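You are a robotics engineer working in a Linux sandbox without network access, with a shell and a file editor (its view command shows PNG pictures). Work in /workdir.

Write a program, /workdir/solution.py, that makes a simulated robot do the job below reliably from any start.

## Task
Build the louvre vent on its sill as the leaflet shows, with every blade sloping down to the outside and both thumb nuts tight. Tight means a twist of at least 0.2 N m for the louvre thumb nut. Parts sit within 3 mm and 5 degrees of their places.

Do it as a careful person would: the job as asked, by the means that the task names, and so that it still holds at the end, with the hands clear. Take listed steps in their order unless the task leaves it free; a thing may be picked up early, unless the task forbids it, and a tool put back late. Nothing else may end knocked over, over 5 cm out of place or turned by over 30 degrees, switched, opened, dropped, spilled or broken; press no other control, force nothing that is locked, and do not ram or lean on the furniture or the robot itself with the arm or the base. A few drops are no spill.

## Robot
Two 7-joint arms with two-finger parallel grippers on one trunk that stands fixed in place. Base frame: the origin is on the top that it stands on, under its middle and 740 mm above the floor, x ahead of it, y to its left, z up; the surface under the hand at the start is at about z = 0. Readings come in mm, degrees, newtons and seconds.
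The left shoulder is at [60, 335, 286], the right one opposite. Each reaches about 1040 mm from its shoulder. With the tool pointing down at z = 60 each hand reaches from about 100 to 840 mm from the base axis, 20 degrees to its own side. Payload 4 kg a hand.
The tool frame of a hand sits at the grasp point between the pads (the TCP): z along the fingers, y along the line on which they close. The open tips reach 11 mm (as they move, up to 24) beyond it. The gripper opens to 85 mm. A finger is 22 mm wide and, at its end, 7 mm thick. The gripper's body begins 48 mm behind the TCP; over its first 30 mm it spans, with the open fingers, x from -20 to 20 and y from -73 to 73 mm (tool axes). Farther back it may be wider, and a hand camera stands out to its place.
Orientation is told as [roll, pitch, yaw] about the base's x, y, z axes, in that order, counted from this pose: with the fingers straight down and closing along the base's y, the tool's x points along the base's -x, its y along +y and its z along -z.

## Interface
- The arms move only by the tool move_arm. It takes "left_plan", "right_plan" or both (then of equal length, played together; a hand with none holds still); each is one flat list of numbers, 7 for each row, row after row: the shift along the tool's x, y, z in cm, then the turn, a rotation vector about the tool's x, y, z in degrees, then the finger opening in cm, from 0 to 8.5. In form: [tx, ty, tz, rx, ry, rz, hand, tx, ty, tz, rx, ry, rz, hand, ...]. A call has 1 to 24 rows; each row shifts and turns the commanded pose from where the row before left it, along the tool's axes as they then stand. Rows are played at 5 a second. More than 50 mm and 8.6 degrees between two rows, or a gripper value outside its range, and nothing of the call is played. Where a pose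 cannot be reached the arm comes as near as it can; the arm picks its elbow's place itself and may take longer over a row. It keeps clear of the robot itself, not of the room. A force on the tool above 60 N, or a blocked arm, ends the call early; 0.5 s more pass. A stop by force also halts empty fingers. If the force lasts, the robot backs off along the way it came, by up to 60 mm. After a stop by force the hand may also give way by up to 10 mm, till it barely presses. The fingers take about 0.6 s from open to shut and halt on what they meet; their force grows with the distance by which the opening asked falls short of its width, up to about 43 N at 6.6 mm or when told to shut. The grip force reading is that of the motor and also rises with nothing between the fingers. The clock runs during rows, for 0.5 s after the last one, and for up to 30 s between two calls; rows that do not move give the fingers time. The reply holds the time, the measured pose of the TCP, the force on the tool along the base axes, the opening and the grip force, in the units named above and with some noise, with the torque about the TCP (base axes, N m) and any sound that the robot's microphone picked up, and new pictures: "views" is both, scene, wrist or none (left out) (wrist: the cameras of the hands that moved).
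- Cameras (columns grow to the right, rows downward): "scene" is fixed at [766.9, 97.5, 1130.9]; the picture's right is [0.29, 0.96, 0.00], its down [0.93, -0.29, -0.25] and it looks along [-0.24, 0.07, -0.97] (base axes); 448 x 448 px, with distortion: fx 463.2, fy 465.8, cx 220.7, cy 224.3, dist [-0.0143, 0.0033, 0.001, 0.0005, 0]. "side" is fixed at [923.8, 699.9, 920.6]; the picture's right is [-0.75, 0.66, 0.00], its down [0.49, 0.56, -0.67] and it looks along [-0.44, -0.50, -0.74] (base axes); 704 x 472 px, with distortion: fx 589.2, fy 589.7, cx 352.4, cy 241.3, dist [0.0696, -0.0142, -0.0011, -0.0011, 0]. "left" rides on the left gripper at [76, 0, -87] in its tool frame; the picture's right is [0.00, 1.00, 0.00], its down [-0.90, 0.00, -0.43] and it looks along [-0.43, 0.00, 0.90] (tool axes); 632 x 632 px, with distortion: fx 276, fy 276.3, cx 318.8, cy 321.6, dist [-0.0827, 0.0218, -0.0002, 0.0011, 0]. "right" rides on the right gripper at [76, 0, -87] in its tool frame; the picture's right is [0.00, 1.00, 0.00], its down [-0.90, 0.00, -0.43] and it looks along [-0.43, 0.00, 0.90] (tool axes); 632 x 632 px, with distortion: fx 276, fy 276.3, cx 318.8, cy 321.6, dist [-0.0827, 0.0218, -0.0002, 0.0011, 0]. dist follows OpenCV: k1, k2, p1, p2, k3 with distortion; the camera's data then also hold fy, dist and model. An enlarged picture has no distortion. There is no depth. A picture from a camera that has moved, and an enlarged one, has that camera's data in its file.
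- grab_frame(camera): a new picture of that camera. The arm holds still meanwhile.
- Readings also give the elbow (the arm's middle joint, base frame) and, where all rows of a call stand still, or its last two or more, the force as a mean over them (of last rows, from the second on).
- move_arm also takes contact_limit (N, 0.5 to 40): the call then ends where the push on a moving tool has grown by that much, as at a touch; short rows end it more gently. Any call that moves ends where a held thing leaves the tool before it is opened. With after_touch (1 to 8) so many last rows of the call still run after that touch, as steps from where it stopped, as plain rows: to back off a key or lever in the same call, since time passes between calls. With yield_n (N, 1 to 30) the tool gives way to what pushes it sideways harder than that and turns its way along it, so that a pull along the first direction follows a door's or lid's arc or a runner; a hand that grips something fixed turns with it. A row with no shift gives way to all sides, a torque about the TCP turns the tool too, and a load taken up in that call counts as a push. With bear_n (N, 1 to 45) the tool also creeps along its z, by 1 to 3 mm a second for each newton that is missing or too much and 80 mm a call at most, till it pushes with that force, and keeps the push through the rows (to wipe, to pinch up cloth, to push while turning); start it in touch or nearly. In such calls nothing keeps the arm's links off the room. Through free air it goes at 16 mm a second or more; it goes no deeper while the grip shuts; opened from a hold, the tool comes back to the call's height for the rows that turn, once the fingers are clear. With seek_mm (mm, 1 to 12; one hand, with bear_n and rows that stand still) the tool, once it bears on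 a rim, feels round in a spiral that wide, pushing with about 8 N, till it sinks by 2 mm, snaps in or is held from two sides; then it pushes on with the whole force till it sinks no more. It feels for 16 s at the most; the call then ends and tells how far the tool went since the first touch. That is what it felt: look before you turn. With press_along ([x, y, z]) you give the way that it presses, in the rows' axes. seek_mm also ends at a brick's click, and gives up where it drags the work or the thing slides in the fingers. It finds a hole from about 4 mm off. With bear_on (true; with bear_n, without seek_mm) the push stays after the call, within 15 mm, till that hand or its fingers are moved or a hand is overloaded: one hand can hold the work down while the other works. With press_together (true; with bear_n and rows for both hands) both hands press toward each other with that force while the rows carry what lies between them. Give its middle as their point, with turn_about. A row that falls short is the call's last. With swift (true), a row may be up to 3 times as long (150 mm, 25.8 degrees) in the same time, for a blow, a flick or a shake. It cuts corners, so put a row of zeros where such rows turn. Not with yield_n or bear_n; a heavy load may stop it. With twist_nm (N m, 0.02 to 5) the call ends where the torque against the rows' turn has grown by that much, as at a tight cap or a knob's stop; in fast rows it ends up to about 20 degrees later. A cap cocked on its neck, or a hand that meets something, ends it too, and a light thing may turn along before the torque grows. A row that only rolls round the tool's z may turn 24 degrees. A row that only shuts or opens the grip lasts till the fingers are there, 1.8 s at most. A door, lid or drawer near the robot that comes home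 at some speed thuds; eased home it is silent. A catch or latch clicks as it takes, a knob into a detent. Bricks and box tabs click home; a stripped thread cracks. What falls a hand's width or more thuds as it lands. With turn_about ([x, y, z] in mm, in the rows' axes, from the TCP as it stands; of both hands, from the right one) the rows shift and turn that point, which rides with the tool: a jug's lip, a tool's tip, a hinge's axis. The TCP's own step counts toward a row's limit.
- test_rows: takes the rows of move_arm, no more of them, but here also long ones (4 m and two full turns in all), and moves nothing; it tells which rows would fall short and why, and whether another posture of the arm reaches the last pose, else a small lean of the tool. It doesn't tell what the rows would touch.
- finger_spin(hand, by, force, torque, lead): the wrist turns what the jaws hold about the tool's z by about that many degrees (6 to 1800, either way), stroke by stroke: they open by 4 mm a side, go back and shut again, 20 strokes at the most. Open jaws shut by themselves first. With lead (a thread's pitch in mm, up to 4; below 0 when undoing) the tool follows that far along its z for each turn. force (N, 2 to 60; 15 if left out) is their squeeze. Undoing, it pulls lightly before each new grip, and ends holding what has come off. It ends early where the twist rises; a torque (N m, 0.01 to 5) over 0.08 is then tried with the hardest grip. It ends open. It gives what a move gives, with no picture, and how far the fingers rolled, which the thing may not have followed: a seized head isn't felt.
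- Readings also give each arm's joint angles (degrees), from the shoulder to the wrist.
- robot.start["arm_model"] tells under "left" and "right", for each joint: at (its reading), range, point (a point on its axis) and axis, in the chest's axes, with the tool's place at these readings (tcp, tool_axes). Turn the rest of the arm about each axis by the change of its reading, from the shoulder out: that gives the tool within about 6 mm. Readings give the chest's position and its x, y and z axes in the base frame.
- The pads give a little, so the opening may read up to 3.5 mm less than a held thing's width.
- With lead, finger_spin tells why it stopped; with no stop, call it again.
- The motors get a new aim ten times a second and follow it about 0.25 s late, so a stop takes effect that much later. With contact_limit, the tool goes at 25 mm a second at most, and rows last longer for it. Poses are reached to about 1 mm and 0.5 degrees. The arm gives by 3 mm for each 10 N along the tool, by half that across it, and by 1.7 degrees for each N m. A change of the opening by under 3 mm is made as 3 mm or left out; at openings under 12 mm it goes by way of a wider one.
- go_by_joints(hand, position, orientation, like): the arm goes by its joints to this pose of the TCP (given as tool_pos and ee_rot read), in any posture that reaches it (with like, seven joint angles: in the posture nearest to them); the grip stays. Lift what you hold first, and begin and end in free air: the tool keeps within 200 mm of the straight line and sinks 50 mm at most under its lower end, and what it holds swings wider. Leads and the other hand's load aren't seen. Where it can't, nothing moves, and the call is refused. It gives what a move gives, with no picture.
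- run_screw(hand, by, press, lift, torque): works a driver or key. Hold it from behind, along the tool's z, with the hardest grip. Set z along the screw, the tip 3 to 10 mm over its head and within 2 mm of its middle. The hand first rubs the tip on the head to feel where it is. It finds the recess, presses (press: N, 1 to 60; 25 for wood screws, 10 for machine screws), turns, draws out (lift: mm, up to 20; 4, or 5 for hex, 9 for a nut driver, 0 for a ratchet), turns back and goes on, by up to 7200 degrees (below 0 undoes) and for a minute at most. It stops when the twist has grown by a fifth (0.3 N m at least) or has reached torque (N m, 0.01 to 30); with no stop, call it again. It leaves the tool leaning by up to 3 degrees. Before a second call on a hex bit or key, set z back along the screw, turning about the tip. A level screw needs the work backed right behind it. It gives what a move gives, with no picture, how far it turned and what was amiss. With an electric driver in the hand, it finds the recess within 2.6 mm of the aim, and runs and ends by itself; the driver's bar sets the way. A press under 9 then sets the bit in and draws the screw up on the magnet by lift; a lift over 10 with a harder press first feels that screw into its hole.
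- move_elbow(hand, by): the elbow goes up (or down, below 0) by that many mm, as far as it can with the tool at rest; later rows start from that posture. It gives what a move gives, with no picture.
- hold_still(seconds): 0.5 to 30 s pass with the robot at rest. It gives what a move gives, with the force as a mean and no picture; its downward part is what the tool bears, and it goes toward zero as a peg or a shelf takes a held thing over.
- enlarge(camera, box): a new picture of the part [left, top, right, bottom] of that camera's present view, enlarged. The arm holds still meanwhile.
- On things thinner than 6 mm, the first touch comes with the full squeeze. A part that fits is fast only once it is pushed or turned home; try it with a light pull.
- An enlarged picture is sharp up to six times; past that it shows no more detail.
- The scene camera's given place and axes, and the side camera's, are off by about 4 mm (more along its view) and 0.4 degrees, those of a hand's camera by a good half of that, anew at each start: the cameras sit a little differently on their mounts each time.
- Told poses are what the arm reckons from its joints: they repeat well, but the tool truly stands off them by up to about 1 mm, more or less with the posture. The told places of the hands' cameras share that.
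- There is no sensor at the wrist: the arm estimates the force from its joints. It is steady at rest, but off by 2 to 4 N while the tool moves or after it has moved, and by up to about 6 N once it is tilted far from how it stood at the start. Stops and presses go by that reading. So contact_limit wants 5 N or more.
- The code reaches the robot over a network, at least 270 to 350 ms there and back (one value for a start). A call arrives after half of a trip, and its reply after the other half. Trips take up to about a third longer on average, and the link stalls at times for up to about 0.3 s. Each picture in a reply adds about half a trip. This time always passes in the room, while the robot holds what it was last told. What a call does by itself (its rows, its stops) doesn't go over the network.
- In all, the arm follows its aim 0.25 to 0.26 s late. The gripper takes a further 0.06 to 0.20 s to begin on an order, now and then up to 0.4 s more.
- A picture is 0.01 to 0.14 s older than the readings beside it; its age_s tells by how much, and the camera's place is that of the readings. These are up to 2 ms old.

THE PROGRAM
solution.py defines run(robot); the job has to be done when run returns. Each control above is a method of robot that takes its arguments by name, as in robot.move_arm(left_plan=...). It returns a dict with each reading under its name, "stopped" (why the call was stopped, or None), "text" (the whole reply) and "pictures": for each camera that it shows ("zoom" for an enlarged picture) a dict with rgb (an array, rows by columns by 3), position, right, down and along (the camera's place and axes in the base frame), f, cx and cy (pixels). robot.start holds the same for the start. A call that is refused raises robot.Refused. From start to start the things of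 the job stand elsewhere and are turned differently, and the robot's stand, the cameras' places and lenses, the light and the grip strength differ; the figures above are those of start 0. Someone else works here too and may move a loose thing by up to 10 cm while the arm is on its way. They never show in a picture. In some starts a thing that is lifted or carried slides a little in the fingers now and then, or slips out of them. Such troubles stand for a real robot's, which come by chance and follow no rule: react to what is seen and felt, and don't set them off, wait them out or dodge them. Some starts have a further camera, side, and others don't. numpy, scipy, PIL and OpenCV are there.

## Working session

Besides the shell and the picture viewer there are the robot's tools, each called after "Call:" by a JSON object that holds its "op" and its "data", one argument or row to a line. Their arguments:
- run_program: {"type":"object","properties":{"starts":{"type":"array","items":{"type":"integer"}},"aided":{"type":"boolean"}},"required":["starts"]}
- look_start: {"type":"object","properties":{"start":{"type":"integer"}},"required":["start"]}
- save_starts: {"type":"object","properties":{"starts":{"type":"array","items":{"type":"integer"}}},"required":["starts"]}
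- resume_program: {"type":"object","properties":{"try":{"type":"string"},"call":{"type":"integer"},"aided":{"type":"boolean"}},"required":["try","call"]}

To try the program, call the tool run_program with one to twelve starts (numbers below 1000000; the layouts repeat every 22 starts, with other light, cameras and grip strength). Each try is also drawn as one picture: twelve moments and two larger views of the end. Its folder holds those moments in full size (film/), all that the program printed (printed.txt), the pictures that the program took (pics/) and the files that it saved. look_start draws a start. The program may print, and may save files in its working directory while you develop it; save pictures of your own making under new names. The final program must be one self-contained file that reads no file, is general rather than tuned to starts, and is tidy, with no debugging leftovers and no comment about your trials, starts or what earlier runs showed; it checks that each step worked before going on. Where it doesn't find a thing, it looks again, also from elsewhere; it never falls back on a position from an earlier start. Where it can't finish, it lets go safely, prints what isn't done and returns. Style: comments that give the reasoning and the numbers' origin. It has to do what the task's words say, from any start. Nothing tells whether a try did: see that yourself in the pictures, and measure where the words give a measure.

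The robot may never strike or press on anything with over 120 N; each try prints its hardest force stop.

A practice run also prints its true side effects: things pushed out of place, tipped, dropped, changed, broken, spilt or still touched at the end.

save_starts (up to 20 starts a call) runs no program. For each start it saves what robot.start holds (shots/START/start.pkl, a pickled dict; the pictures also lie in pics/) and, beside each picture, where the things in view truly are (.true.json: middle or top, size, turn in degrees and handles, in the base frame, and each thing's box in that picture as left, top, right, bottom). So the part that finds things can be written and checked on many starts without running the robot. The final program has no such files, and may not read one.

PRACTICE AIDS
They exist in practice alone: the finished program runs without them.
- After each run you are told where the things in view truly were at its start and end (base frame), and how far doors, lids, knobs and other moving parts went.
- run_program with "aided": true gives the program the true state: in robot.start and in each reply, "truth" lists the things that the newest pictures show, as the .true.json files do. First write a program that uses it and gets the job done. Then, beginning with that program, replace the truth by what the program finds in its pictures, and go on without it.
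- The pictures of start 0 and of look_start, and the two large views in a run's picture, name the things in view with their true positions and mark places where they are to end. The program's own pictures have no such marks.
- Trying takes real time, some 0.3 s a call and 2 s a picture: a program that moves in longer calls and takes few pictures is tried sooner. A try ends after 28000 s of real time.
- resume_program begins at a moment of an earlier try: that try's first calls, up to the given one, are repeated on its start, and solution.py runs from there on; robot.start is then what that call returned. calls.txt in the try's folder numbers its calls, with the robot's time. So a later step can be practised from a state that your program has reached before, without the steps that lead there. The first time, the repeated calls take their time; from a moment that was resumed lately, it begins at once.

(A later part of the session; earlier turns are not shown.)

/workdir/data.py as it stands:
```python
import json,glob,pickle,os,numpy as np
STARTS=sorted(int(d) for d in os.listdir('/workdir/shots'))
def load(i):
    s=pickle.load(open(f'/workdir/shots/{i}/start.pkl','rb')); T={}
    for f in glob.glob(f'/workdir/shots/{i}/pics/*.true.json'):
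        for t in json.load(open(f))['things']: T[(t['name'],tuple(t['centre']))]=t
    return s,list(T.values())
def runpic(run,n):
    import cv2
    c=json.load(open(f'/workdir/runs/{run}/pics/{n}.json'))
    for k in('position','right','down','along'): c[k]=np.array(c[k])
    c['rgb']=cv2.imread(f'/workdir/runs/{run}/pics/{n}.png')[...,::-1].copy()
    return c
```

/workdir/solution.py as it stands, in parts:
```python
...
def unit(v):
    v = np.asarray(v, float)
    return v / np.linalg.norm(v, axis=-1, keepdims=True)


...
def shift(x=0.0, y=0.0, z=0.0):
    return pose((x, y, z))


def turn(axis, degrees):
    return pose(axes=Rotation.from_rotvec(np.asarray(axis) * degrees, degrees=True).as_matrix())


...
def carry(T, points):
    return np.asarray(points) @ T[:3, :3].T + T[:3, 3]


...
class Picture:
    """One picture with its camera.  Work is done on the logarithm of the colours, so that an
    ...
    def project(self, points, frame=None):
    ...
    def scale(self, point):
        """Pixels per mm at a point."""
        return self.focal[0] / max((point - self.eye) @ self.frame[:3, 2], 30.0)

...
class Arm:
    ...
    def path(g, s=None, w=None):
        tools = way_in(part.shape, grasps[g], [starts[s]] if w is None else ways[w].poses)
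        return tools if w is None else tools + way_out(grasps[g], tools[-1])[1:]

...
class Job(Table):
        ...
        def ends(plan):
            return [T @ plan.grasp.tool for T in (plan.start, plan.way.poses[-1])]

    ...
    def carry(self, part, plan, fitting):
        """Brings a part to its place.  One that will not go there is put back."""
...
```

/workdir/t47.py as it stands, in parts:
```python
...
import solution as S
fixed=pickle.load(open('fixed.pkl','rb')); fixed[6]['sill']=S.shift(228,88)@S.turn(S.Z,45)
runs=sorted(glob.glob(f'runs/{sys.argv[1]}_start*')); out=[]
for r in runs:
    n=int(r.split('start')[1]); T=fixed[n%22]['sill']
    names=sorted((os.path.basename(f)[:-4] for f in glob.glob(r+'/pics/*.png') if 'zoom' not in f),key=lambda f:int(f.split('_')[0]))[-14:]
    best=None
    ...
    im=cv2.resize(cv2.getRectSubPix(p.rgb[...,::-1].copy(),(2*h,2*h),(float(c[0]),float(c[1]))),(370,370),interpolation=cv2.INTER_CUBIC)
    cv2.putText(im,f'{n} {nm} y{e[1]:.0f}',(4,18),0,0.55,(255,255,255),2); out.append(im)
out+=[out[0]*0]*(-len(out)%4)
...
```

View /workdir/v/ends.png

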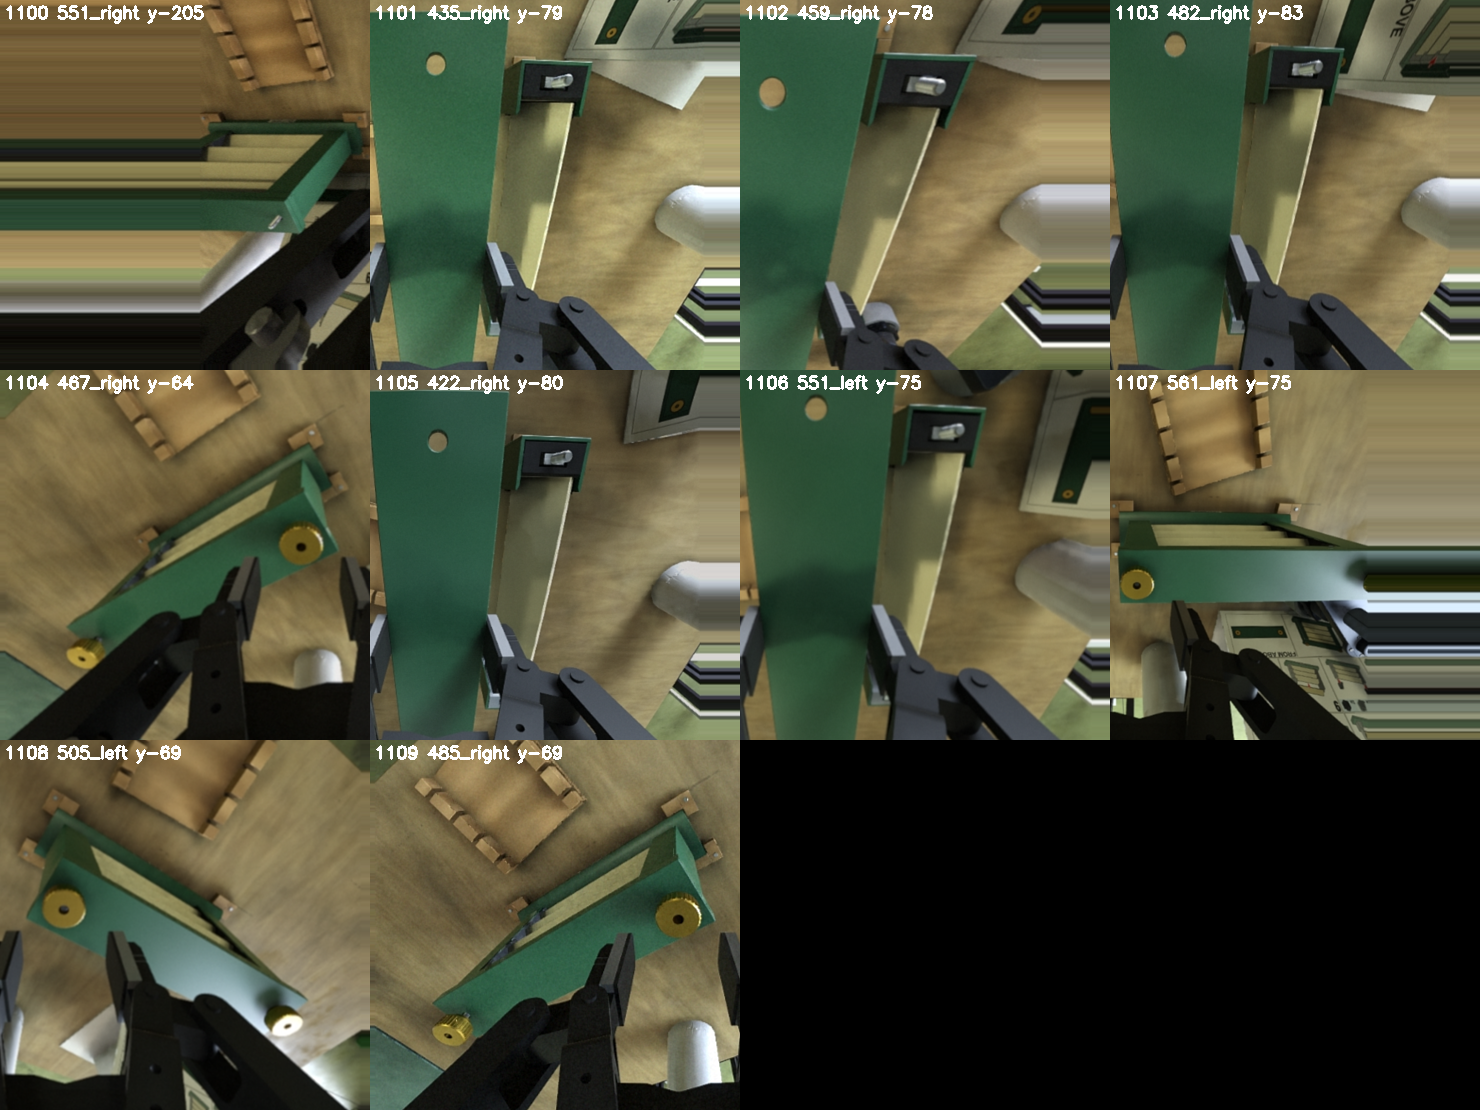

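```bash
cd /workdir && cat > t48.py <<'E'
import glob,os,cv2,json,numpy as np,sys,pickle
from data import runpic
import solution as S
fixed=pickle.load(open('fixed.pkl','rb')); fixed[6]['sill']=S.shift(228,88)@S.turn(S.Z,45)
runs=sorted(glob.glob(f'runs/{sys.argv[1]}_start*')); out=[]
for r in runs:
    n=int(r.split('start')[1]); T=fixed[n%22]['sill']; run=os.path.basename(r)
    names=sorted((os.path.basename(f)[:-4] for f in glob.glob(r+'/pics/*.png') if 'zoom' not in f and ('left' in f or 'right' in f)),key=lambda f:int(f.split('_')[0]))
    xs,ys=np.meshgrid(np.arange(-150,150,0.41),np.arange(45,-125,-1.0)*1.0); 
    xs,ys=np.meshgrid(np.arange(-150,150,0.61),np.arange(45,-110,-0.61))
    P=S.carry(T,np.dstack([xs,ys,np.full(xs.shape,20.)])); best=None
    for nm in names[2:16]:
        p=S.Picture(runpic(run,nm)); uv=p.project(S.carry(T,[[-60,0,20],[60,0,20],[0,-60,20]]))
        sc=p.scale(T[:3,3])*S.unit(p.eye-T[:3,3])[2]-(uv[:,1].max()>400)-(uv.min()<0)-(uv.max()>632)
        if best is None or sc>best[0]: best=(sc,p)
    p=best[1]; im=cv2.remap(p.rgb[...,::-1].copy(),p.project(P).astype(np.float32),None,cv2.INTER_CUBIC)
    cv2.putText(im,str(n),(4,18),0,0.6,(255,255,255),2); out.append(im)
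out+=[out[0]*0]*(-len(out)%3)
cv2.imwrite('v/ends.png',np.vstack([np.hstack(out[i:i+3]) for i in range(0,len(out),3)]))
E
python3 t48.py 033; cmp solution.py runs/033_start1100/solution.py && echo same; grep -h "finger_spin" runs/031_start882/printed.txt | sed -E 's/ M \[[^]]*\]//' | cut -c1-330 | tail -10; for r in runs/033_*; do grep finger_spin $r/calls.txt | awk '{printf "%s ", $2}'; echo; done | head -3
```

```text
same
#438 1445s finger_spin left {'by': 1800, 'torque': 0.23, 'lead': 1} [260.7, -47.7, 215.8] [-0.8, -0.3, -105.5] F [0.6, -0.6, 0.4] gap 39.6 0.0 fingers rolled: 960.0 | strokes: 6
#440 1518s finger_spin left {'by': 1800, 'torque': 0.23, 'lead': 1} [260.4, -47.5, 215.3] [-0.4, -0.5, -105.7] F [0.5, -1.5, 1.6] gap 39.6 0.1 fingers rolled: 900.0 | strokes: 6
#442 1555s finger_spin left {'by': 1800, 'torque': 0.23, 'lead': 1} [260.0, -47.8, 214.0] [-0.3, -0.2, 61.0] F [1.4, -0.3, 2.3] gap 39.6 0.1 fingers rolled: 183.0 | strokes: 4 | stopped: the twist at the wrist rose to the torque asked for
#444 1569s finger_spin left {'by': 90, 'torque': 0.35, 'lead': 1} [259.1, -50.0, 213.9] [0.0, 0.2, 51.1] F [1.1, -0.4, 2.3] gap 39.6 0.1 fingers rolled: 2.0 | strokes: 2 | stopped: the twist at the wrist rose to the torque asked for
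#455 1654s finger_spin right {'by': 1800, 'torque': 0.23, 'lead': 1} [419.4, -206.2, 216.5] [0.2, -0.5, 34.5] F [-0.4, 1.2, 0.4] gap 39.2 0.0 fingers rolled: 820.0 | strokes: 6
#457 1728s finger_spin right {'by': 1800, 'torque': 0.23, 'lead': 1} [419.6, -206.5, 214.0] [0.8, -0.2, 34.3] F [-0.2, 1.8, 0.5] gap 39.6 0.1 fingers rolled: 900.0 | strokes: 6
#459 1768s finger_spin right {'by': 1800, 'torque': 0.23, 'lead': 1} [419.3, -206.3, 214.1] [0.3, 0.7, 119.0] F [-0.8, 1.1, 0.1] gap 39.6 0.0 fingers rolled: 322.0 | strokes: 4 | stopped: the twist at the wrist rose to the torque asked for
#461 1782s finger_spin right {'by': 90, 'torque': 0.35, 'lead': 1} [418.9, -205.5, 213.7] [-0.1, 0.1, 108.5] F [-1.2, 0.8, -0.7] gap 39.6 0.2 fingers rolled: 1.0 | strokes: 2 | stopped: the twist at the wrist rose to the torque asked for
#472 1820s finger_spin left {'by': 1800, 'torque': 0.23, 'lead': 1} [260.5, -48.1, 213.1] [0.2, 0.3, 133.5] F [0.9, -1.5, 2.5] gap 40.8 0.0 fingers rolled: 1.0 | strokes: 2 | stopped: the twist at the wrist rose to the torque asked for
#474 1834s finger_spin left {'by': 90, 'torque': 0.35, 'lead': 1} [260.8, -48.6, 214.2] [0.1, -0.2, 109.9] F [1.7, -0.4, 1.2] gap 40.4 0.1 fingers rolled: 21.0 | strokes: 2 | stopped: the twist at the wrist rose to the torque asked for
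1780.4 1854.0 1895.5 1909.0 1986.0 2059.3 2098.4 2111.9 2138.9 2151.8 
1407.4 1480.4 1517.7 1530.4 1615.3 1689.1 1729.7 1747.2 1790.4 1807.5 
1519.3 1592.4 1629.2 1642.6 1727.7 1801.3 1842.3 1855.7 1893.8 1908.4 
```

View /workdir/v/ends.png

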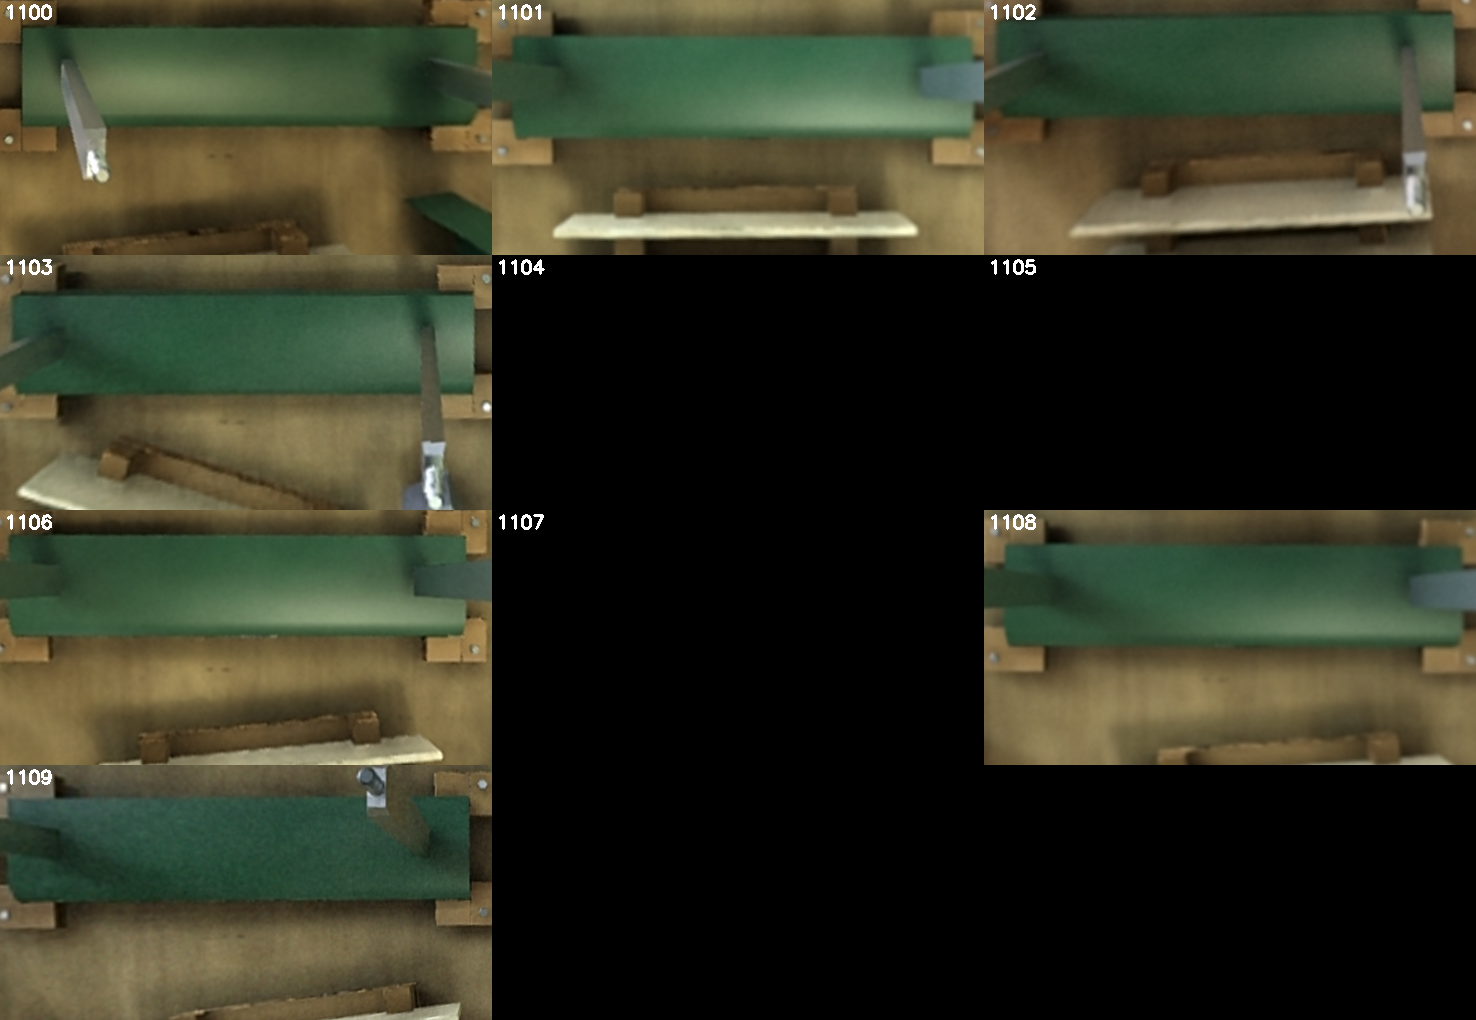

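```bash
cd /workdir && cat > t48.py <<'E'
import glob,os,cv2,json,numpy as np,sys,pickle
from data import runpic
import solution as S
fixed=pickle.load(open('fixed.pkl','rb')); fixed[6]['sill']=S.shift(228,88)@S.turn(S.Z,45)
runs=sorted(glob.glob(f'runs/{sys.argv[1]}_start*')); out=[]
for r in runs:
    n=int(r.split('start')[1]); T=fixed[n%22]['sill']; run=os.path.basename(r)
    xs,zs=np.meshgrid(np.arange(-70,70,0.38),np.arange(32,-12,-0.38))
    P=S.carry(T,np.dstack([xs,np.full(xs.shape,-34.),zs])); c=S.carry(T,[0,-34,8]); cand=[]
    for f in glob.glob(r+'/pics/*.json'):
        j=json.load(open(f))
        if 'position' not in j: continue
        e=np.array(j['position']); d=c-e; R=np.array([j['right'],j['down'],j['along']]); l=R@d
        if l[2]<50: continue
        u,v=l[:2]/l[2]*j['f']+[j['cx'],j['cy']]
        if not(60<u<570 and 30<v<400): continue
        cand.append((j['f']/np.linalg.norm(d)*(S.unit(d)@T[:3,1]),os.path.basename(f)[:-5]))
    row=[]
    for sc,nm in sorted(cand)[::-1][:4]:
        p=S.Picture(runpic(run,nm)); im=cv2.remap(p.rgb[...,::-1].copy(),p.project(P).astype(np.float32),None,cv2.INTER_CUBIC)
        cv2.putText(im,f'{n} {nm}',(4,14),0,0.45,(255,255,255),1); row.append(im)
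    out.append(np.hstack(row))
cv2.imwrite('v/ends.png',np.vstack(out))
E
python3 t48.py 033
```

```text
(no output)
```

View /workdir/v/ends.png

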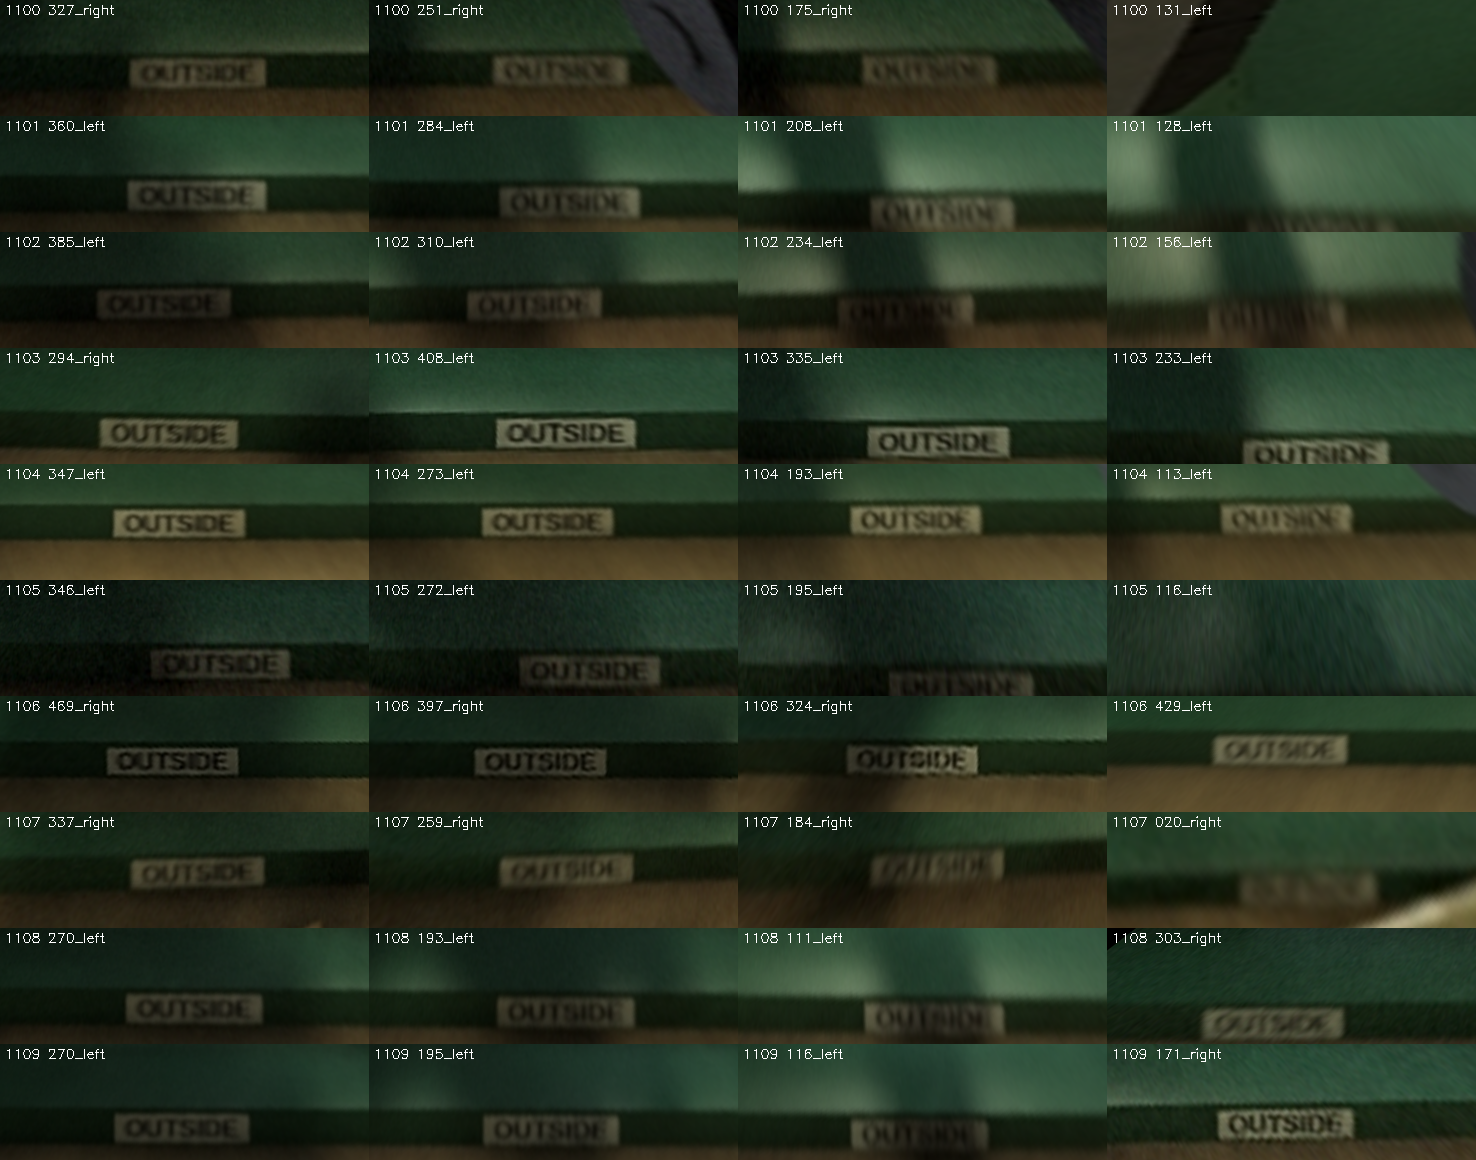

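```bash
cd /workdir && cp solution.py final_0140.py
```

```text
(no output)
```

Call:
{"op": "run_program", "data": {
  "starts": [1110,1111,1112,1113,1114,1115,1116,1117,1118,1119]
}}

```text
start 1110: the program ran to its end; ended at 1979 s after 509 calls; force stops 0; side effects: none; picture: runs/034_start1110/film.png
truly, at the start (base frame, mm): blade holder middle [615.0, -109.0, 20.0], turned 150.0 degrees; blade holder middle [363.0, 177.0, 20.0], turned 141.0 degrees; louvre blade middle [469.0, 14.0, 31.0], turned 145.0 degrees; blade holder middle [665.0, -194.0, 20.0], turned 138.0 degrees; blade holder middle [301.0, 197.0, 20.0], turned 133.0 degrees; louvre blade middle [449.0, -15.0, 31.0], turned 145.0 degrees; blade holder middle [495.0, -259.0, 20.0], turned 132.0 degrees; blade holder middle [321.0, 84.0, 20.0], turned 139.0 degrees; louvre blade middle [429.0, -44.0, 31.0], turned 145.0 degrees; blade holder middle [564.0, -168.0, 20.0], turned 142.0 degrees; blade holder middle [263.0, 145.0, 20.0], turned 121.0 degrees; louvre blade middle [409.0, -72.0, 31.0], turned 145.0 degrees; louvre head middle [159.0, 223.0, 6.0], turned -138.0 degrees; jamb channel middle [529.0, -322.0, 80.0], turned 161.0 degrees; jamb channel middle [193.0, 60.0, 80.0], turned -10.0 degrees; louvre thumb nut middle [707.0, -247.0, 8.0], turned 115.0 degrees
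truly, at the end (base frame, mm): blade holder middle [414.0, -203.0, 120.0], turned 135.0 degrees; blade holder middle [264.0, -51.0, 40.0], turned 135.0 degrees; louvre blade middle [339.0, -127.0, 161.0], turned -45.0 degrees; blade holder middle [414.0, -203.0, 40.0], turned 135.0 degrees; blade holder middle [264.0, -51.0, 120.0], turned 135.0 degrees; louvre blade middle [339.0, -128.0, 121.0], turned -45.0 degrees; blade holder middle [414.0, -203.0, 160.0], turned 135.0 degrees; blade holder middle [264.0, -51.0, 80.0], turned 135.0 degrees; louvre blade middle [338.0, -127.0, 81.0], turned -45.0 degrees; blade holder middle [414.0, -203.0, 80.0], turned 135.0 degrees; blade holder middle [264.0, -51.0, 160.0], turned 135.0 degrees; louvre blade middle [339.0, -128.0, 41.0], turned -45.0 degrees; louvre head middle [340.0, -128.0, 179.0], turned -45.0 degrees; jamb channel middle [263.0, -50.0, 100.0], turned -45.0 degrees; jamb channel middle [416.0, -204.0, 100.0], turned 135.0 degrees; louvre thumb nut middle [418.0, -207.0, 193.0], turned 140.0 degrees
setback: a grey holder is not where it was
The louvre vent is built and both nuts are tight.

start 1111: the program ran to its end; ended at 2118 s after 534 calls; force stops 0; side effects: none; picture: runs/034_start1111/film.png
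truly, at the start (base frame, mm): blade holder middle [448.0, 41.0, 20.0], turned 123.0 degrees; blade holder middle [551.0, 320.0, 20.0], turned 106.0 degrees; louvre blade middle [567.0, 174.0, 31.0], turned 82.0 degrees; blade holder middle [542.0, 21.0, 20.0], turned 77.0 degrees; blade holder middle [574.0, 420.0, 20.0], turned 69.0 degrees; louvre blade middle [532.0, 179.0, 31.0], turned 82.0 degrees; blade holder middle [471.0, -34.0, 20.0], turned 85.0 degrees; blade holder middle [478.0, 375.0, 20.0], turned 94.0 degrees; louvre blade middle [497.0, 184.0, 31.0], turned 82.0 degrees; blade holder middle [409.0, -98.0, 20.0], turned 114.0 degrees; blade holder middle [392.0, 386.0, 20.0], turned 109.0 degrees; louvre blade middle [463.0, 189.0, 31.0], turned 82.0 degrees; louvre head middle [371.0, 570.0, 6.0], turned 157.0 degrees; jamb channel middle [352.0, -35.0, 80.0], turned 120.0 degrees; jamb channel middle [224.0, 332.0, 80.0], turned -71.0 degrees; louvre thumb nut middle [525.0, -138.0, 8.0], turned 95.0 degrees
truly, at the end (base frame, mm): blade holder middle [350.0, 64.0, 120.0], turned 90.0 degrees; blade holder middle [350.0, 277.0, 160.0], turned 90.0 degrees; louvre blade middle [350.0, 171.0, 161.0], turned -90.0 degrees; blade holder middle [351.0, 64.0, 40.0], turned 90.0 degrees; blade holder middle [350.0, 277.0, 120.0], turned 90.0 degrees; louvre blade middle [350.0, 171.0, 121.0], turned 90.0 degrees; blade holder middle [350.0, 64.0, 80.0], turned 90.0 degrees; blade holder middle [350.0, 277.0, 80.0], turned 90.0 degrees; louvre blade middle [350.0, 170.0, 81.0], turned 90.0 degrees; blade holder middle [350.0, 64.0, 160.0], turned 90.0 degrees; blade holder middle [350.0, 277.0, 40.0], turned 90.0 degrees; louvre blade middle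 [350.0, 170.0, 41.0], turned -90.0 degrees; louvre head middle [350.0, 170.0, 179.0], turned -90.0 degrees; jamb channel middle [350.0, 278.0, 100.0], turned -90.0 degrees; jamb channel middle [351.0, 63.0, 100.0], turned 90.0 degrees; louvre thumb nut middle [350.0, 58.0, 193.0], turned 168.0 degrees
black holder: it has slid in the fingers
black holder: it has slid in the fingers
setback: the black holder did not get to its place
setback: it slipped out of the right hand
The louvre vent is built and both nuts are tight.

start 1112: the program ran to its end; ended at 3075 s after 828 calls; force stops 0; side effects: none; picture: runs/034_start1112/film.png
truly, at the start (base frame, mm): blade holder middle [532.0, -23.0, 20.0], turned 126.0 degrees; blade holder middle [576.0, 374.0, 20.0], turned 103.0 degrees; louvre blade middle [566.0, 195.0, 31.0], turned 93.0 degrees; blade holder middle [566.0, -90.0, 20.0], turned 96.0 degrees; blade holder middle [527.0, 452.0, 20.0], turned 94.0 degrees; louvre blade middle [531.0, 193.0, 31.0], turned 93.0 degrees; blade holder middle [343.0, -14.0, 20.0], turned 112.0 degrees; blade holder middle [467.0, 346.0, 20.0], turned 94.0 degrees; louvre blade middle [496.0, 191.0, 31.0], turned 93.0 degrees; blade holder middle [438.0, -18.0, 20.0], turned 124.0 degrees; blade holder middle [418.0, 472.0, 20.0], turned 81.0 degrees; louvre blade middle [461.0, 190.0, 31.0], turned 93.0 degrees; louvre head middle [363.0, 578.0, 6.0], turned 174.0 degrees; jamb channel middle [367.0, -95.0, 80.0], turned 76.0 degrees; jamb channel middle [314.0, 431.0, 80.0], turned -95.0 degrees; louvre thumb nut middle [544.0, -176.0, 8.0], turned 82.0 degrees
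truly, at the end (base frame, mm): blade holder middle [350.0, 64.0, 80.0], turned 90.0 degrees; blade holder middle [350.0, 276.0, 40.0], turned 90.0 degrees; louvre blade middle [350.0, 170.0, 161.0], turned -90.0 degrees; blade holder middle [350.0, 64.0, 40.0], turned 90.0 degrees; blade holder middle [350.0, 276.0, 80.0], turned 90.0 degrees; louvre blade middle [350.0, 170.0, 121.0], turned 90.0 degrees; blade holder middle [350.0, 64.0, 160.0], turned 90.0 degrees; blade holder middle [350.0, 276.0, 120.0], turned 90.0 degrees; louvre blade middle [350.0, 169.0, 81.0], turned 90.0 degrees; blade holder middle [350.0, 64.0, 120.0], turned 90.0 degrees; blade holder middle [350.0, 276.0, 160.0], turned 90.0 degrees; louvre blade middle [350.0, 169.0, 41.0], turned -90.0 degrees; louvre head middle [350.0, 170.0, 179.0], turned -90.0 degrees; jamb channel middle [350.0, 278.0, 100.0], turned -90.0 degrees; jamb channel middle [349.0, 62.0, 100.0], turned 90.0 degrees; louvre thumb nut middle [350.0, 58.0, 193.0], turned 145.0 degrees
setback: a nut is not where it was
blade: it does not go between the holders
blade: it does not go between the holders
setback: the blade did not get to its place
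blade: it does not go between the holders
blade: it does not go between the holders
blade: it meets something on its way down
setback: the blade did not get to its place
blade: it does not go between the holders
blade: it does not go between the holders
blade: it meets something on its way down
setback: the blade did not get to its place
blade: it does not go between the holders
blade: it does not go between the holders
setback: the blade did not get to its place
blade: it has slid in the fingers
blade: it has slid in the fingers
blade: it meets something on its way down
blade: it meets something on its way down
setback: the blade did not get to its place
setback: it slipped out of the left hand
The louvre vent is built and both nuts are tight.

start 1113: the program ran to its end; ended at 1945 s after 610 calls; force stops 0; side effects: lv nut0 on the floor; picture: runs/034_start1113/film.png
truly, at the start (base frame, mm): blade holder middle [628.0, -129.0, 20.0], turned 128.0 degrees; blade holder middle [418.0, 105.0, 20.0], turned 114.0 degrees; louvre blade middle [505.0, -19.0, 31.0], turned 117.0 degrees; blade holder middle [677.0, -171.0, 20.0], turned 135.0 degrees; blade holder middle [305.0, 182.0, 20.0], turned 151.0 degrees; louvre blade middle [474.0, -35.0, 31.0], turned 117.0 degrees; blade holder middle [521.0, -297.0, 20.0], turned 168.0 degrees; blade holder middle [190.0, 36.0, 20.0], turned 111.0 degrees; louvre blade middle [443.0, -50.0, 31.0], turned 117.0 degrees; blade holder middle [573.0, -172.0, 20.0], turned 112.0 degrees; blade holder middle [282.0, 59.0, 20.0], turned 102.0 degrees; louvre blade middle [411.0, -66.0, 31.0], turned 117.0 degrees; louvre head middle [154.0, 212.0, 6.0], turned -141.0 degrees; jamb channel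 middle [511.0, -380.0, 80.0], turned 144.0 degrees; jamb channel middle [161.0, -40.0, 80.0], turned -73.0 degrees; louvre thumb nut middle [732.0, -298.0, 8.0], turned 99.0 degrees
truly, at the end (base frame, mm): blade holder middle [414.0, -202.0, 120.0], turned 135.0 degrees; blade holder middle [263.0, -52.0, 80.0], turned 135.0 degrees; louvre blade middle [339.0, -128.0, 161.0], turned 135.0 degrees; blade holder middle [414.0, -202.0, 40.0], turned 135.0 degrees; blade holder middle [263.0, -53.0, 40.0], turned 135.0 degrees; louvre blade middle [338.0, -127.0, 121.0], turned 135.0 degrees; blade holder middle [414.0, -202.0, 160.0], turned 135.0 degrees; blade holder middle [263.0, -52.0, 120.0], turned 135.0 degrees; louvre blade middle [339.0, -128.0, 81.0], turned -45.0 degrees; blade holder middle [414.0, -202.0, 80.0], turned 135.0 degrees; blade holder middle [263.0, -52.0, 160.0], turned 135.0 degrees; louvre blade middle [339.0, -128.0, 41.0], turned -45.0 degrees; louvre head middle [339.0, -128.0, 179.0], turned -45.0 degrees; jamb channel middle [262.0, -51.0, 100.0], turned -45.0 degrees; jamb channel middle [415.0, -204.0, 100.0], turned 135.0 degrees; louvre thumb nut middle [-2350.0, -5118.0, -726.0], turned -116.0 degrees
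blade: it has slid in the fingers
blade: it has slid in the fingers
setback: the blade did not get to its place
setback: it slipped out of the right hand
setback: no nut is to be found
setback: no nut is to be found
setback: no nut is to be found
setback: no nut is to be found
setback: no nut is to be found
setback: no nut is to be found
Stopped: too many tries.
Not done: nut, tightening the nuts.

start 1114: the program ran to its end; ended at 2346 s after 569 calls; force stops 0; side effects: none; picture: runs/034_start1114/film.png
truly, at the start (base frame, mm): blade holder middle [589.0, -79.0, 20.0], turned 128.0 degrees; blade holder middle [367.0, 143.0, 20.0], turned 152.0 degrees; louvre blade middle [459.0, 24.0, 31.0], turned 127.0 degrees; blade holder middle [651.0, -170.0, 20.0], turned 158.0 degrees; blade holder middle [330.0, 193.0, 20.0], turned 95.0 degrees; louvre blade middle [431.0, 3.0, 31.0], turned 127.0 degrees; blade holder middle [487.0, -219.0, 20.0], turned 167.0 degrees; blade holder middle [165.0, 111.0, 20.0], turned 113.0 degrees; louvre blade middle [403.0, -18.0, 31.0], turned 127.0 degrees; blade holder middle [537.0, -117.0, 20.0], turned 111.0 degrees; blade holder middle [267.0, 122.0, 20.0], turned 123.0 degrees; louvre blade middle [375.0, -39.0, 31.0], turned 127.0 degrees; louvre head middle [79.0, 177.0, 6.0], turned -133.0 degrees; jamb channel middle [493.0, -306.0, 80.0], turned 174.0 degrees; jamb channel middle [140.0, 41.0, 80.0], turned -30.0 degrees; louvre thumb nut middle [715.0, -257.0, 8.0], turned 138.0 degrees
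truly, at the end (base frame, mm): blade holder middle [379.0, -167.0, 120.0], turned 135.0 degrees; blade holder middle [229.0, -16.0, 120.0], turned 135.0 degrees; louvre blade middle [304.0, -92.0, 161.0], turned 135.0 degrees; blade holder middle [379.0, -167.0, 40.0], turned 135.0 degrees; blade holder middle [229.0, -16.0, 40.0], turned 135.0 degrees; louvre blade middle [303.0, -91.0, 121.0], turned 135.0 degrees; blade holder middle [379.0, -167.0, 160.0], turned 135.0 degrees; blade holder middle [229.0, -16.0, 160.0], turned 135.0 degrees; louvre blade middle [303.0, -91.0, 81.0], turned 135.0 degrees; blade holder middle [379.0, -167.0, 80.0], turned 135.0 degrees; blade holder middle [229.0, -16.0, 80.0], turned 135.0 degrees; louvre blade middle [304.0, -92.0, 41.0], turned 135.0 degrees; louvre head middle [303.0, -91.0, 179.0], turned -45.0 degrees; jamb channel middle [380.0, -168.0, 100.0], turned 135.0 degrees; jamb channel middle [228.0, -15.0, 100.0], turned -45.0 degrees; louvre thumb nut middle [383.0, -171.0, 193.0], turned 39.0 degrees
channel: it does not slide on
setback: it slipped out of the right hand
The louvre vent is built and both nuts are tight.

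start 1115: the program ran to its end; ended at 1886 s after 477 calls; force stops 0; side effects: none; picture: runs/034_start1115/film.png
truly, at the start (base frame, mm): blade holder middle [601.0, -147.0, 20.0], turned 132.0 degrees; blade holder middle [398.0, 140.0, 20.0], turned 131.0 degrees; louvre blade middle [496.0, -6.0, 31.0], turned 134.0 degrees; blade holder middle [679.0, -203.0, 20.0], turned 122.0 degrees; blade holder middle [328.0, 191.0, 20.0], turned 121.0 degrees; louvre blade middle [471.0, -30.0, 31.0], turned 134.0 degrees; blade holder middle [519.0, -195.0, 20.0], turned 117.0 degrees; blade holder middle [181.0, 7.0, 20.0], turned 137.0 degrees; louvre blade middle [446.0, -54.0, 31.0], turned 134.0 degrees; blade holder middle [555.0, -269.0, 20.0], turned 137.0 degrees; blade holder middle [230.0, 87.0, 20.0], turned 119.0 degrees; louvre blade middle [421.0, -79.0, 31.0], turned 134.0 degrees; louvre head middle [92.0, 197.0, 6.0], turned -149.0 degrees; jamb channel middle [475.0, -331.0, 80.0], turned 102.0 degrees; jamb channel middle [127.0, 72.0, 80.0], turned -49.0 degrees; louvre thumb nut middle [734.0, -306.0, 8.0], turned 137.0 degrees
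truly, at the end (base frame, mm): blade holder middle [414.0, -203.0, 80.0], turned 135.0 degrees; blade holder middle [264.0, -52.0, 80.0], turned 135.0 degrees; louvre blade middle [339.0, -128.0, 161.0], turned -45.0 degrees; blade holder middle [414.0, -203.0, 40.0], turned 135.0 degrees; blade holder middle [264.0, -52.0, 40.0], turned 135.0 degrees; louvre blade middle [339.0, -128.0, 121.0], turned -45.0 degrees; blade holder middle [414.0, -203.0, 160.0], turned 135.0 degrees; blade holder middle [264.0, -52.0, 160.0], turned 135.0 degrees; louvre blade middle [339.0, -128.0, 81.0], turned -45.0 degrees; blade holder middle [414.0, -203.0, 120.0], turned 135.0 degrees; blade holder middle [264.0, -52.0, 120.0], turned 135.0 degrees; louvre blade middle [339.0, -128.0, 41.0], turned -45.0 degrees; louvre head middle [338.0, -127.0, 179.0], turned -45.0 degrees; jamb channel middle [263.0, -51.0, 100.0], turned -45.0 degrees; jamb channel middle [415.0, -204.0, 100.0], turned 135.0 degrees; louvre thumb nut middle [418.0, -206.0, 193.0], turned -166.0 degrees
The louvre vent is built and both nuts are tight.

start 1116: the program ran to its end; ended at 1814 s after 462 calls; force stops 0; side effects: none; picture: runs/034_start1116/film.png
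truly, at the start (base frame, mm): blade holder middle [649.0, -111.0, 20.0], turned 131.0 degrees; blade holder middle [356.0, 107.0, 20.0], turned 154.0 degrees; louvre blade middle [481.0, 15.0, 31.0], turned 122.0 degrees; blade holder middle [656.0, -191.0, 20.0], turned 165.0 degrees; blade holder middle [274.0, 177.0, 20.0], turned 138.0 degrees; louvre blade middle [452.0, -3.0, 31.0], turned 122.0 degrees; blade holder middle [538.0, -135.0, 20.0], turned 104.0 degrees; blade holder middle [302.0, 56.0, 20.0], turned 138.0 degrees; louvre blade middle [422.0, -22.0, 31.0], turned 122.0 degrees; blade holder middle [619.0, -299.0, 20.0], turned 158.0 degrees; blade holder middle [207.0, 104.0, 20.0], turned 103.0 degrees; louvre blade middle [393.0, -41.0, 31.0], turned 122.0 degrees; louvre head middle [100.0, 175.0, 6.0], turned -149.0 degrees; jamb channel middle [539.0, -315.0, 80.0], turned 125.0 degrees; jamb channel middle [133.0, 2.0, 80.0], turned -36.0 degrees; louvre thumb nut middle [702.0, -243.0, 8.0], turned 113.0 degrees
truly, at the end (base frame, mm): blade holder middle [415.0, -202.0, 40.0], turned 135.0 degrees; blade holder middle [264.0, -52.0, 120.0], turned 135.0 degrees; louvre blade middle [339.0, -126.0, 161.0], turned 135.0 degrees; blade holder middle [415.0, -202.0, 80.0], turned 135.0 degrees; blade holder middle [264.0, -52.0, 40.0], turned 135.0 degrees; louvre blade middle [339.0, -127.0, 121.0], turned 135.0 degrees; blade holder middle [415.0, -202.0, 120.0], turned 135.0 degrees; blade holder middle [264.0, -52.0, 80.0], turned 135.0 degrees; louvre blade middle [339.0, -127.0, 81.0], turned 135.0 degrees; blade holder middle [415.0, -202.0, 160.0], turned 135.0 degrees; blade holder middle [264.0, -52.0, 160.0], turned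 135.0 degrees; louvre blade middle [339.0, -127.0, 41.0], turned 135.0 degrees; louvre head middle [339.0, -126.0, 179.0], turned -45.0 degrees; jamb channel middle [263.0, -50.0, 100.0], turned -45.0 degrees; jamb channel middle [416.0, -203.0, 100.0], turned 135.0 degrees; louvre thumb nut middle [419.0, -206.0, 193.0], turned 68.0 degrees
The louvre vent is built and both nuts are tight.

start 1117: the program ran to its end; ended at 1829 s after 482 calls; force stops 0; side effects: none; picture: runs/034_start1117/film.png
truly, at the start (base frame, mm): blade holder middle [500.0, -139.0, 20.0], turned 159.0 degrees; blade holder middle [360.0, 131.0, 20.0], turned 136.0 degrees; louvre blade middle [480.0, 55.0, 31.0], turned 140.0 degrees; blade holder middle [555.0, -96.0, 20.0], turned 111.0 degrees; blade holder middle [332.0, 189.0, 20.0], turned 136.0 degrees; louvre blade middle [457.0, 28.0, 31.0], turned 140.0 degrees; blade holder middle [527.0, -273.0, 20.0], turned 114.0 degrees; blade holder middle [207.0, 38.0, 20.0], turned 101.0 degrees; louvre blade middle [435.0, 1.0, 31.0], turned 140.0 degrees; blade holder middle [618.0, -135.0, 20.0], turned 117.0 degrees; blade holder middle [244.0, 109.0, 20.0], turned 106.0 degrees; louvre blade middle [412.0, -25.0, 31.0], turned 140.0 degrees; louvre head middle [130.0, 214.0, 6.0], turned -128.0 degrees; jamb channel middle [408.0, -317.0, 80.0], turned 173.0 degrees; jamb channel middle [115.0, -104.0, 80.0], turned -48.0 degrees; louvre thumb nut middle [735.0, -300.0, 8.0], turned 127.0 degrees
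truly, at the end (base frame, mm): blade holder middle [415.0, -202.0, 160.0], turned 135.0 degrees; blade holder middle [265.0, -51.0, 40.0], turned 135.0 degrees; louvre blade middle [340.0, -127.0, 161.0], turned 135.0 degrees; blade holder middle [415.0, -202.0, 120.0], turned 135.0 degrees; blade holder middle [264.0, -52.0, 80.0], turned 135.0 degrees; louvre blade middle [339.0, -127.0, 121.0], turned 135.0 degrees; blade holder middle [415.0, -202.0, 40.0], turned 135.0 degrees; blade holder middle [265.0, -51.0, 160.0], turned 135.0 degrees; louvre blade middle [339.0, -127.0, 81.0], turned 135.0 degrees; blade holder middle [415.0, -202.0, 80.0], turned 135.0 degrees; blade holder middle [265.0, -51.0, 120.0], turned 135.0 degrees; louvre blade middle [339.0, -126.0, 41.0], turned 135.0 degrees; louvre head middle [340.0, -126.0, 179.0], turned -45.0 degrees; jamb channel middle [416.0, -203.0, 100.0], turned 135.0 degrees; jamb channel middle [263.0, -50.0, 100.0], turned -45.0 degrees; louvre thumb nut middle [419.0, -206.0, 193.0], turned 96.0 degrees
blade: it does not get down to its ledges
The louvre vent is built and both nuts are tight.

start 1118: the program ran to its end; ended at 2101 s after 548 calls; force stops 0; side effects: none; picture: runs/034_start1118/film.png
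truly, at the start (base frame, mm): blade holder middle [626.0, -135.0, 20.0], turned 145.0 degrees; blade holder middle [336.0, 147.0, 20.0], turned 157.0 degrees; louvre blade middle [505.0, -19.0, 31.0], turned 127.0 degrees; blade holder middle [672.0, -229.0, 20.0], turned 143.0 degrees; blade holder middle [282.0, 213.0, 20.0], turned 131.0 degrees; louvre blade middle [477.0, -40.0, 31.0], turned 127.0 degrees; blade holder middle [552.0, -178.0, 20.0], turned 151.0 degrees; blade holder middle [313.0, 80.0, 20.0], turned 110.0 degrees; louvre blade middle [450.0, -61.0, 31.0], turned 127.0 degrees; blade holder middle [596.0, -226.0, 20.0], turned 135.0 degrees; blade holder middle [186.0, -9.0, 20.0], turned 137.0 degrees; louvre blade middle [422.0, -82.0, 31.0], turned 127.0 degrees; louvre head middle [139.0, 235.0, 6.0], turned -121.0 degrees; jamb channel middle [508.0, -252.0, 80.0], turned 105.0 degrees; jamb channel middle [100.0, -48.0, 80.0], turned -25.0 degrees; louvre thumb nut middle [559.0, -285.0, 8.0], turned 165.0 degrees
truly, at the end (base frame, mm): blade holder middle [415.0, -202.0, 80.0], turned 135.0 degrees; blade holder middle [265.0, -52.0, 120.0], turned 135.0 degrees; louvre blade middle [340.0, -128.0, 161.0], turned -45.0 degrees; blade holder middle [415.0, -202.0, 40.0], turned 135.0 degrees; blade holder middle [265.0, -52.0, 40.0], turned 135.0 degrees; louvre blade middle [339.0, -127.0, 121.0], turned 135.0 degrees; blade holder middle [415.0, -202.0, 160.0], turned 135.0 degrees; blade holder middle [265.0, -52.0, 80.0], turned 135.0 degrees; louvre blade middle [340.0, -127.0, 81.0], turned 135.0 degrees; blade holder middle [415.0, -202.0, 120.0], turned 135.0 degrees; blade holder middle [265.0, -52.0, 160.0], turned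 135.0 degrees; louvre blade middle [340.0, -128.0, 41.0], turned -45.0 degrees; louvre head middle [339.0, -126.0, 179.0], turned -45.0 degrees; jamb channel middle [263.0, -51.0, 100.0], turned -45.0 degrees; jamb channel middle [417.0, -203.0, 100.0], turned 135.0 degrees; louvre thumb nut middle [419.0, -206.0, 193.0], turned -156.0 degrees
blade: it has slid in the fingers
blade: it has slid in the fingers
blade: it meets something on its way down
blade: it meets something on its way down
setback: the blade did not get to its place
setback: it slipped out of the left hand
The louvre vent is built and both nuts are tight.

start 1119: the program ran to its end; ended at 2083 s after 519 calls; force stops 0; side effects: none; picture: runs/034_start1119/film.png
truly, at the start (base frame, mm): blade holder middle [561.0, -75.0, 20.0], turned 159.0 degrees; blade holder middle [340.0, 137.0, 20.0], turned 138.0 degrees; louvre blade middle [456.0, 49.0, 31.0], turned 151.0 degrees; blade holder middle [630.0, -121.0, 20.0], turned 168.0 degrees; blade holder middle [279.0, 178.0, 20.0], turned 138.0 degrees; louvre blade middle [439.0, 18.0, 31.0], turned 151.0 degrees; blade holder middle [555.0, -182.0, 20.0], turned 160.0 degrees; blade holder middle [296.0, 60.0, 20.0], turned 112.0 degrees; louvre blade middle [421.0, -13.0, 31.0], turned 151.0 degrees; blade holder middle [652.0, -196.0, 20.0], turned 115.0 degrees; blade holder middle [241.0, 93.0, 20.0], turned 120.0 degrees; louvre blade middle [404.0, -43.0, 31.0], turned 151.0 degrees; louvre head middle [159.0, 195.0, 6.0], turned -138.0 degrees; jamb channel middle [502.0, -317.0, 80.0], turned 133.0 degrees; jamb channel middle [151.0, -71.0, 80.0], turned -52.0 degrees; louvre thumb nut middle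 [741.0, -276.0, 8.0], turned 122.0 degrees
truly, at the end (base frame, mm): blade holder middle [414.0, -203.0, 160.0], turned 135.0 degrees; blade holder middle [265.0, -52.0, 40.0], turned 135.0 degrees; louvre blade middle [340.0, -128.0, 161.0], turned -45.0 degrees; blade holder middle [414.0, -203.0, 80.0], turned 135.0 degrees; blade holder middle [265.0, -52.0, 80.0], turned 135.0 degrees; louvre blade middle [340.0, -128.0, 121.0], turned -45.0 degrees; blade holder middle [414.0, -203.0, 40.0], turned 135.0 degrees; blade holder middle [265.0, -52.0, 160.0], turned 135.0 degrees; louvre blade middle [339.0, -128.0, 81.0], turned -45.0 degrees; blade holder middle [414.0, -203.0, 120.0], turned 135.0 degrees; blade holder middle [265.0, -52.0, 120.0], turned 135.0 degrees; louvre blade middle [340.0, -128.0, 41.0], turned -45.0 degrees; louvre head middle [340.0, -128.0, 179.0], turned -45.0 degrees; jamb channel middle [263.0, -51.0, 100.0], turned -45.0 degrees; jamb channel middle [416.0, -204.0, 100.0], turned 135.0 degrees; louvre thumb nut middle [419.0, -207.0, 193.0], turned 88.0 degrees
setback: a grey holder is not where it was
The louvre vent is built and both nuts are tight.
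```

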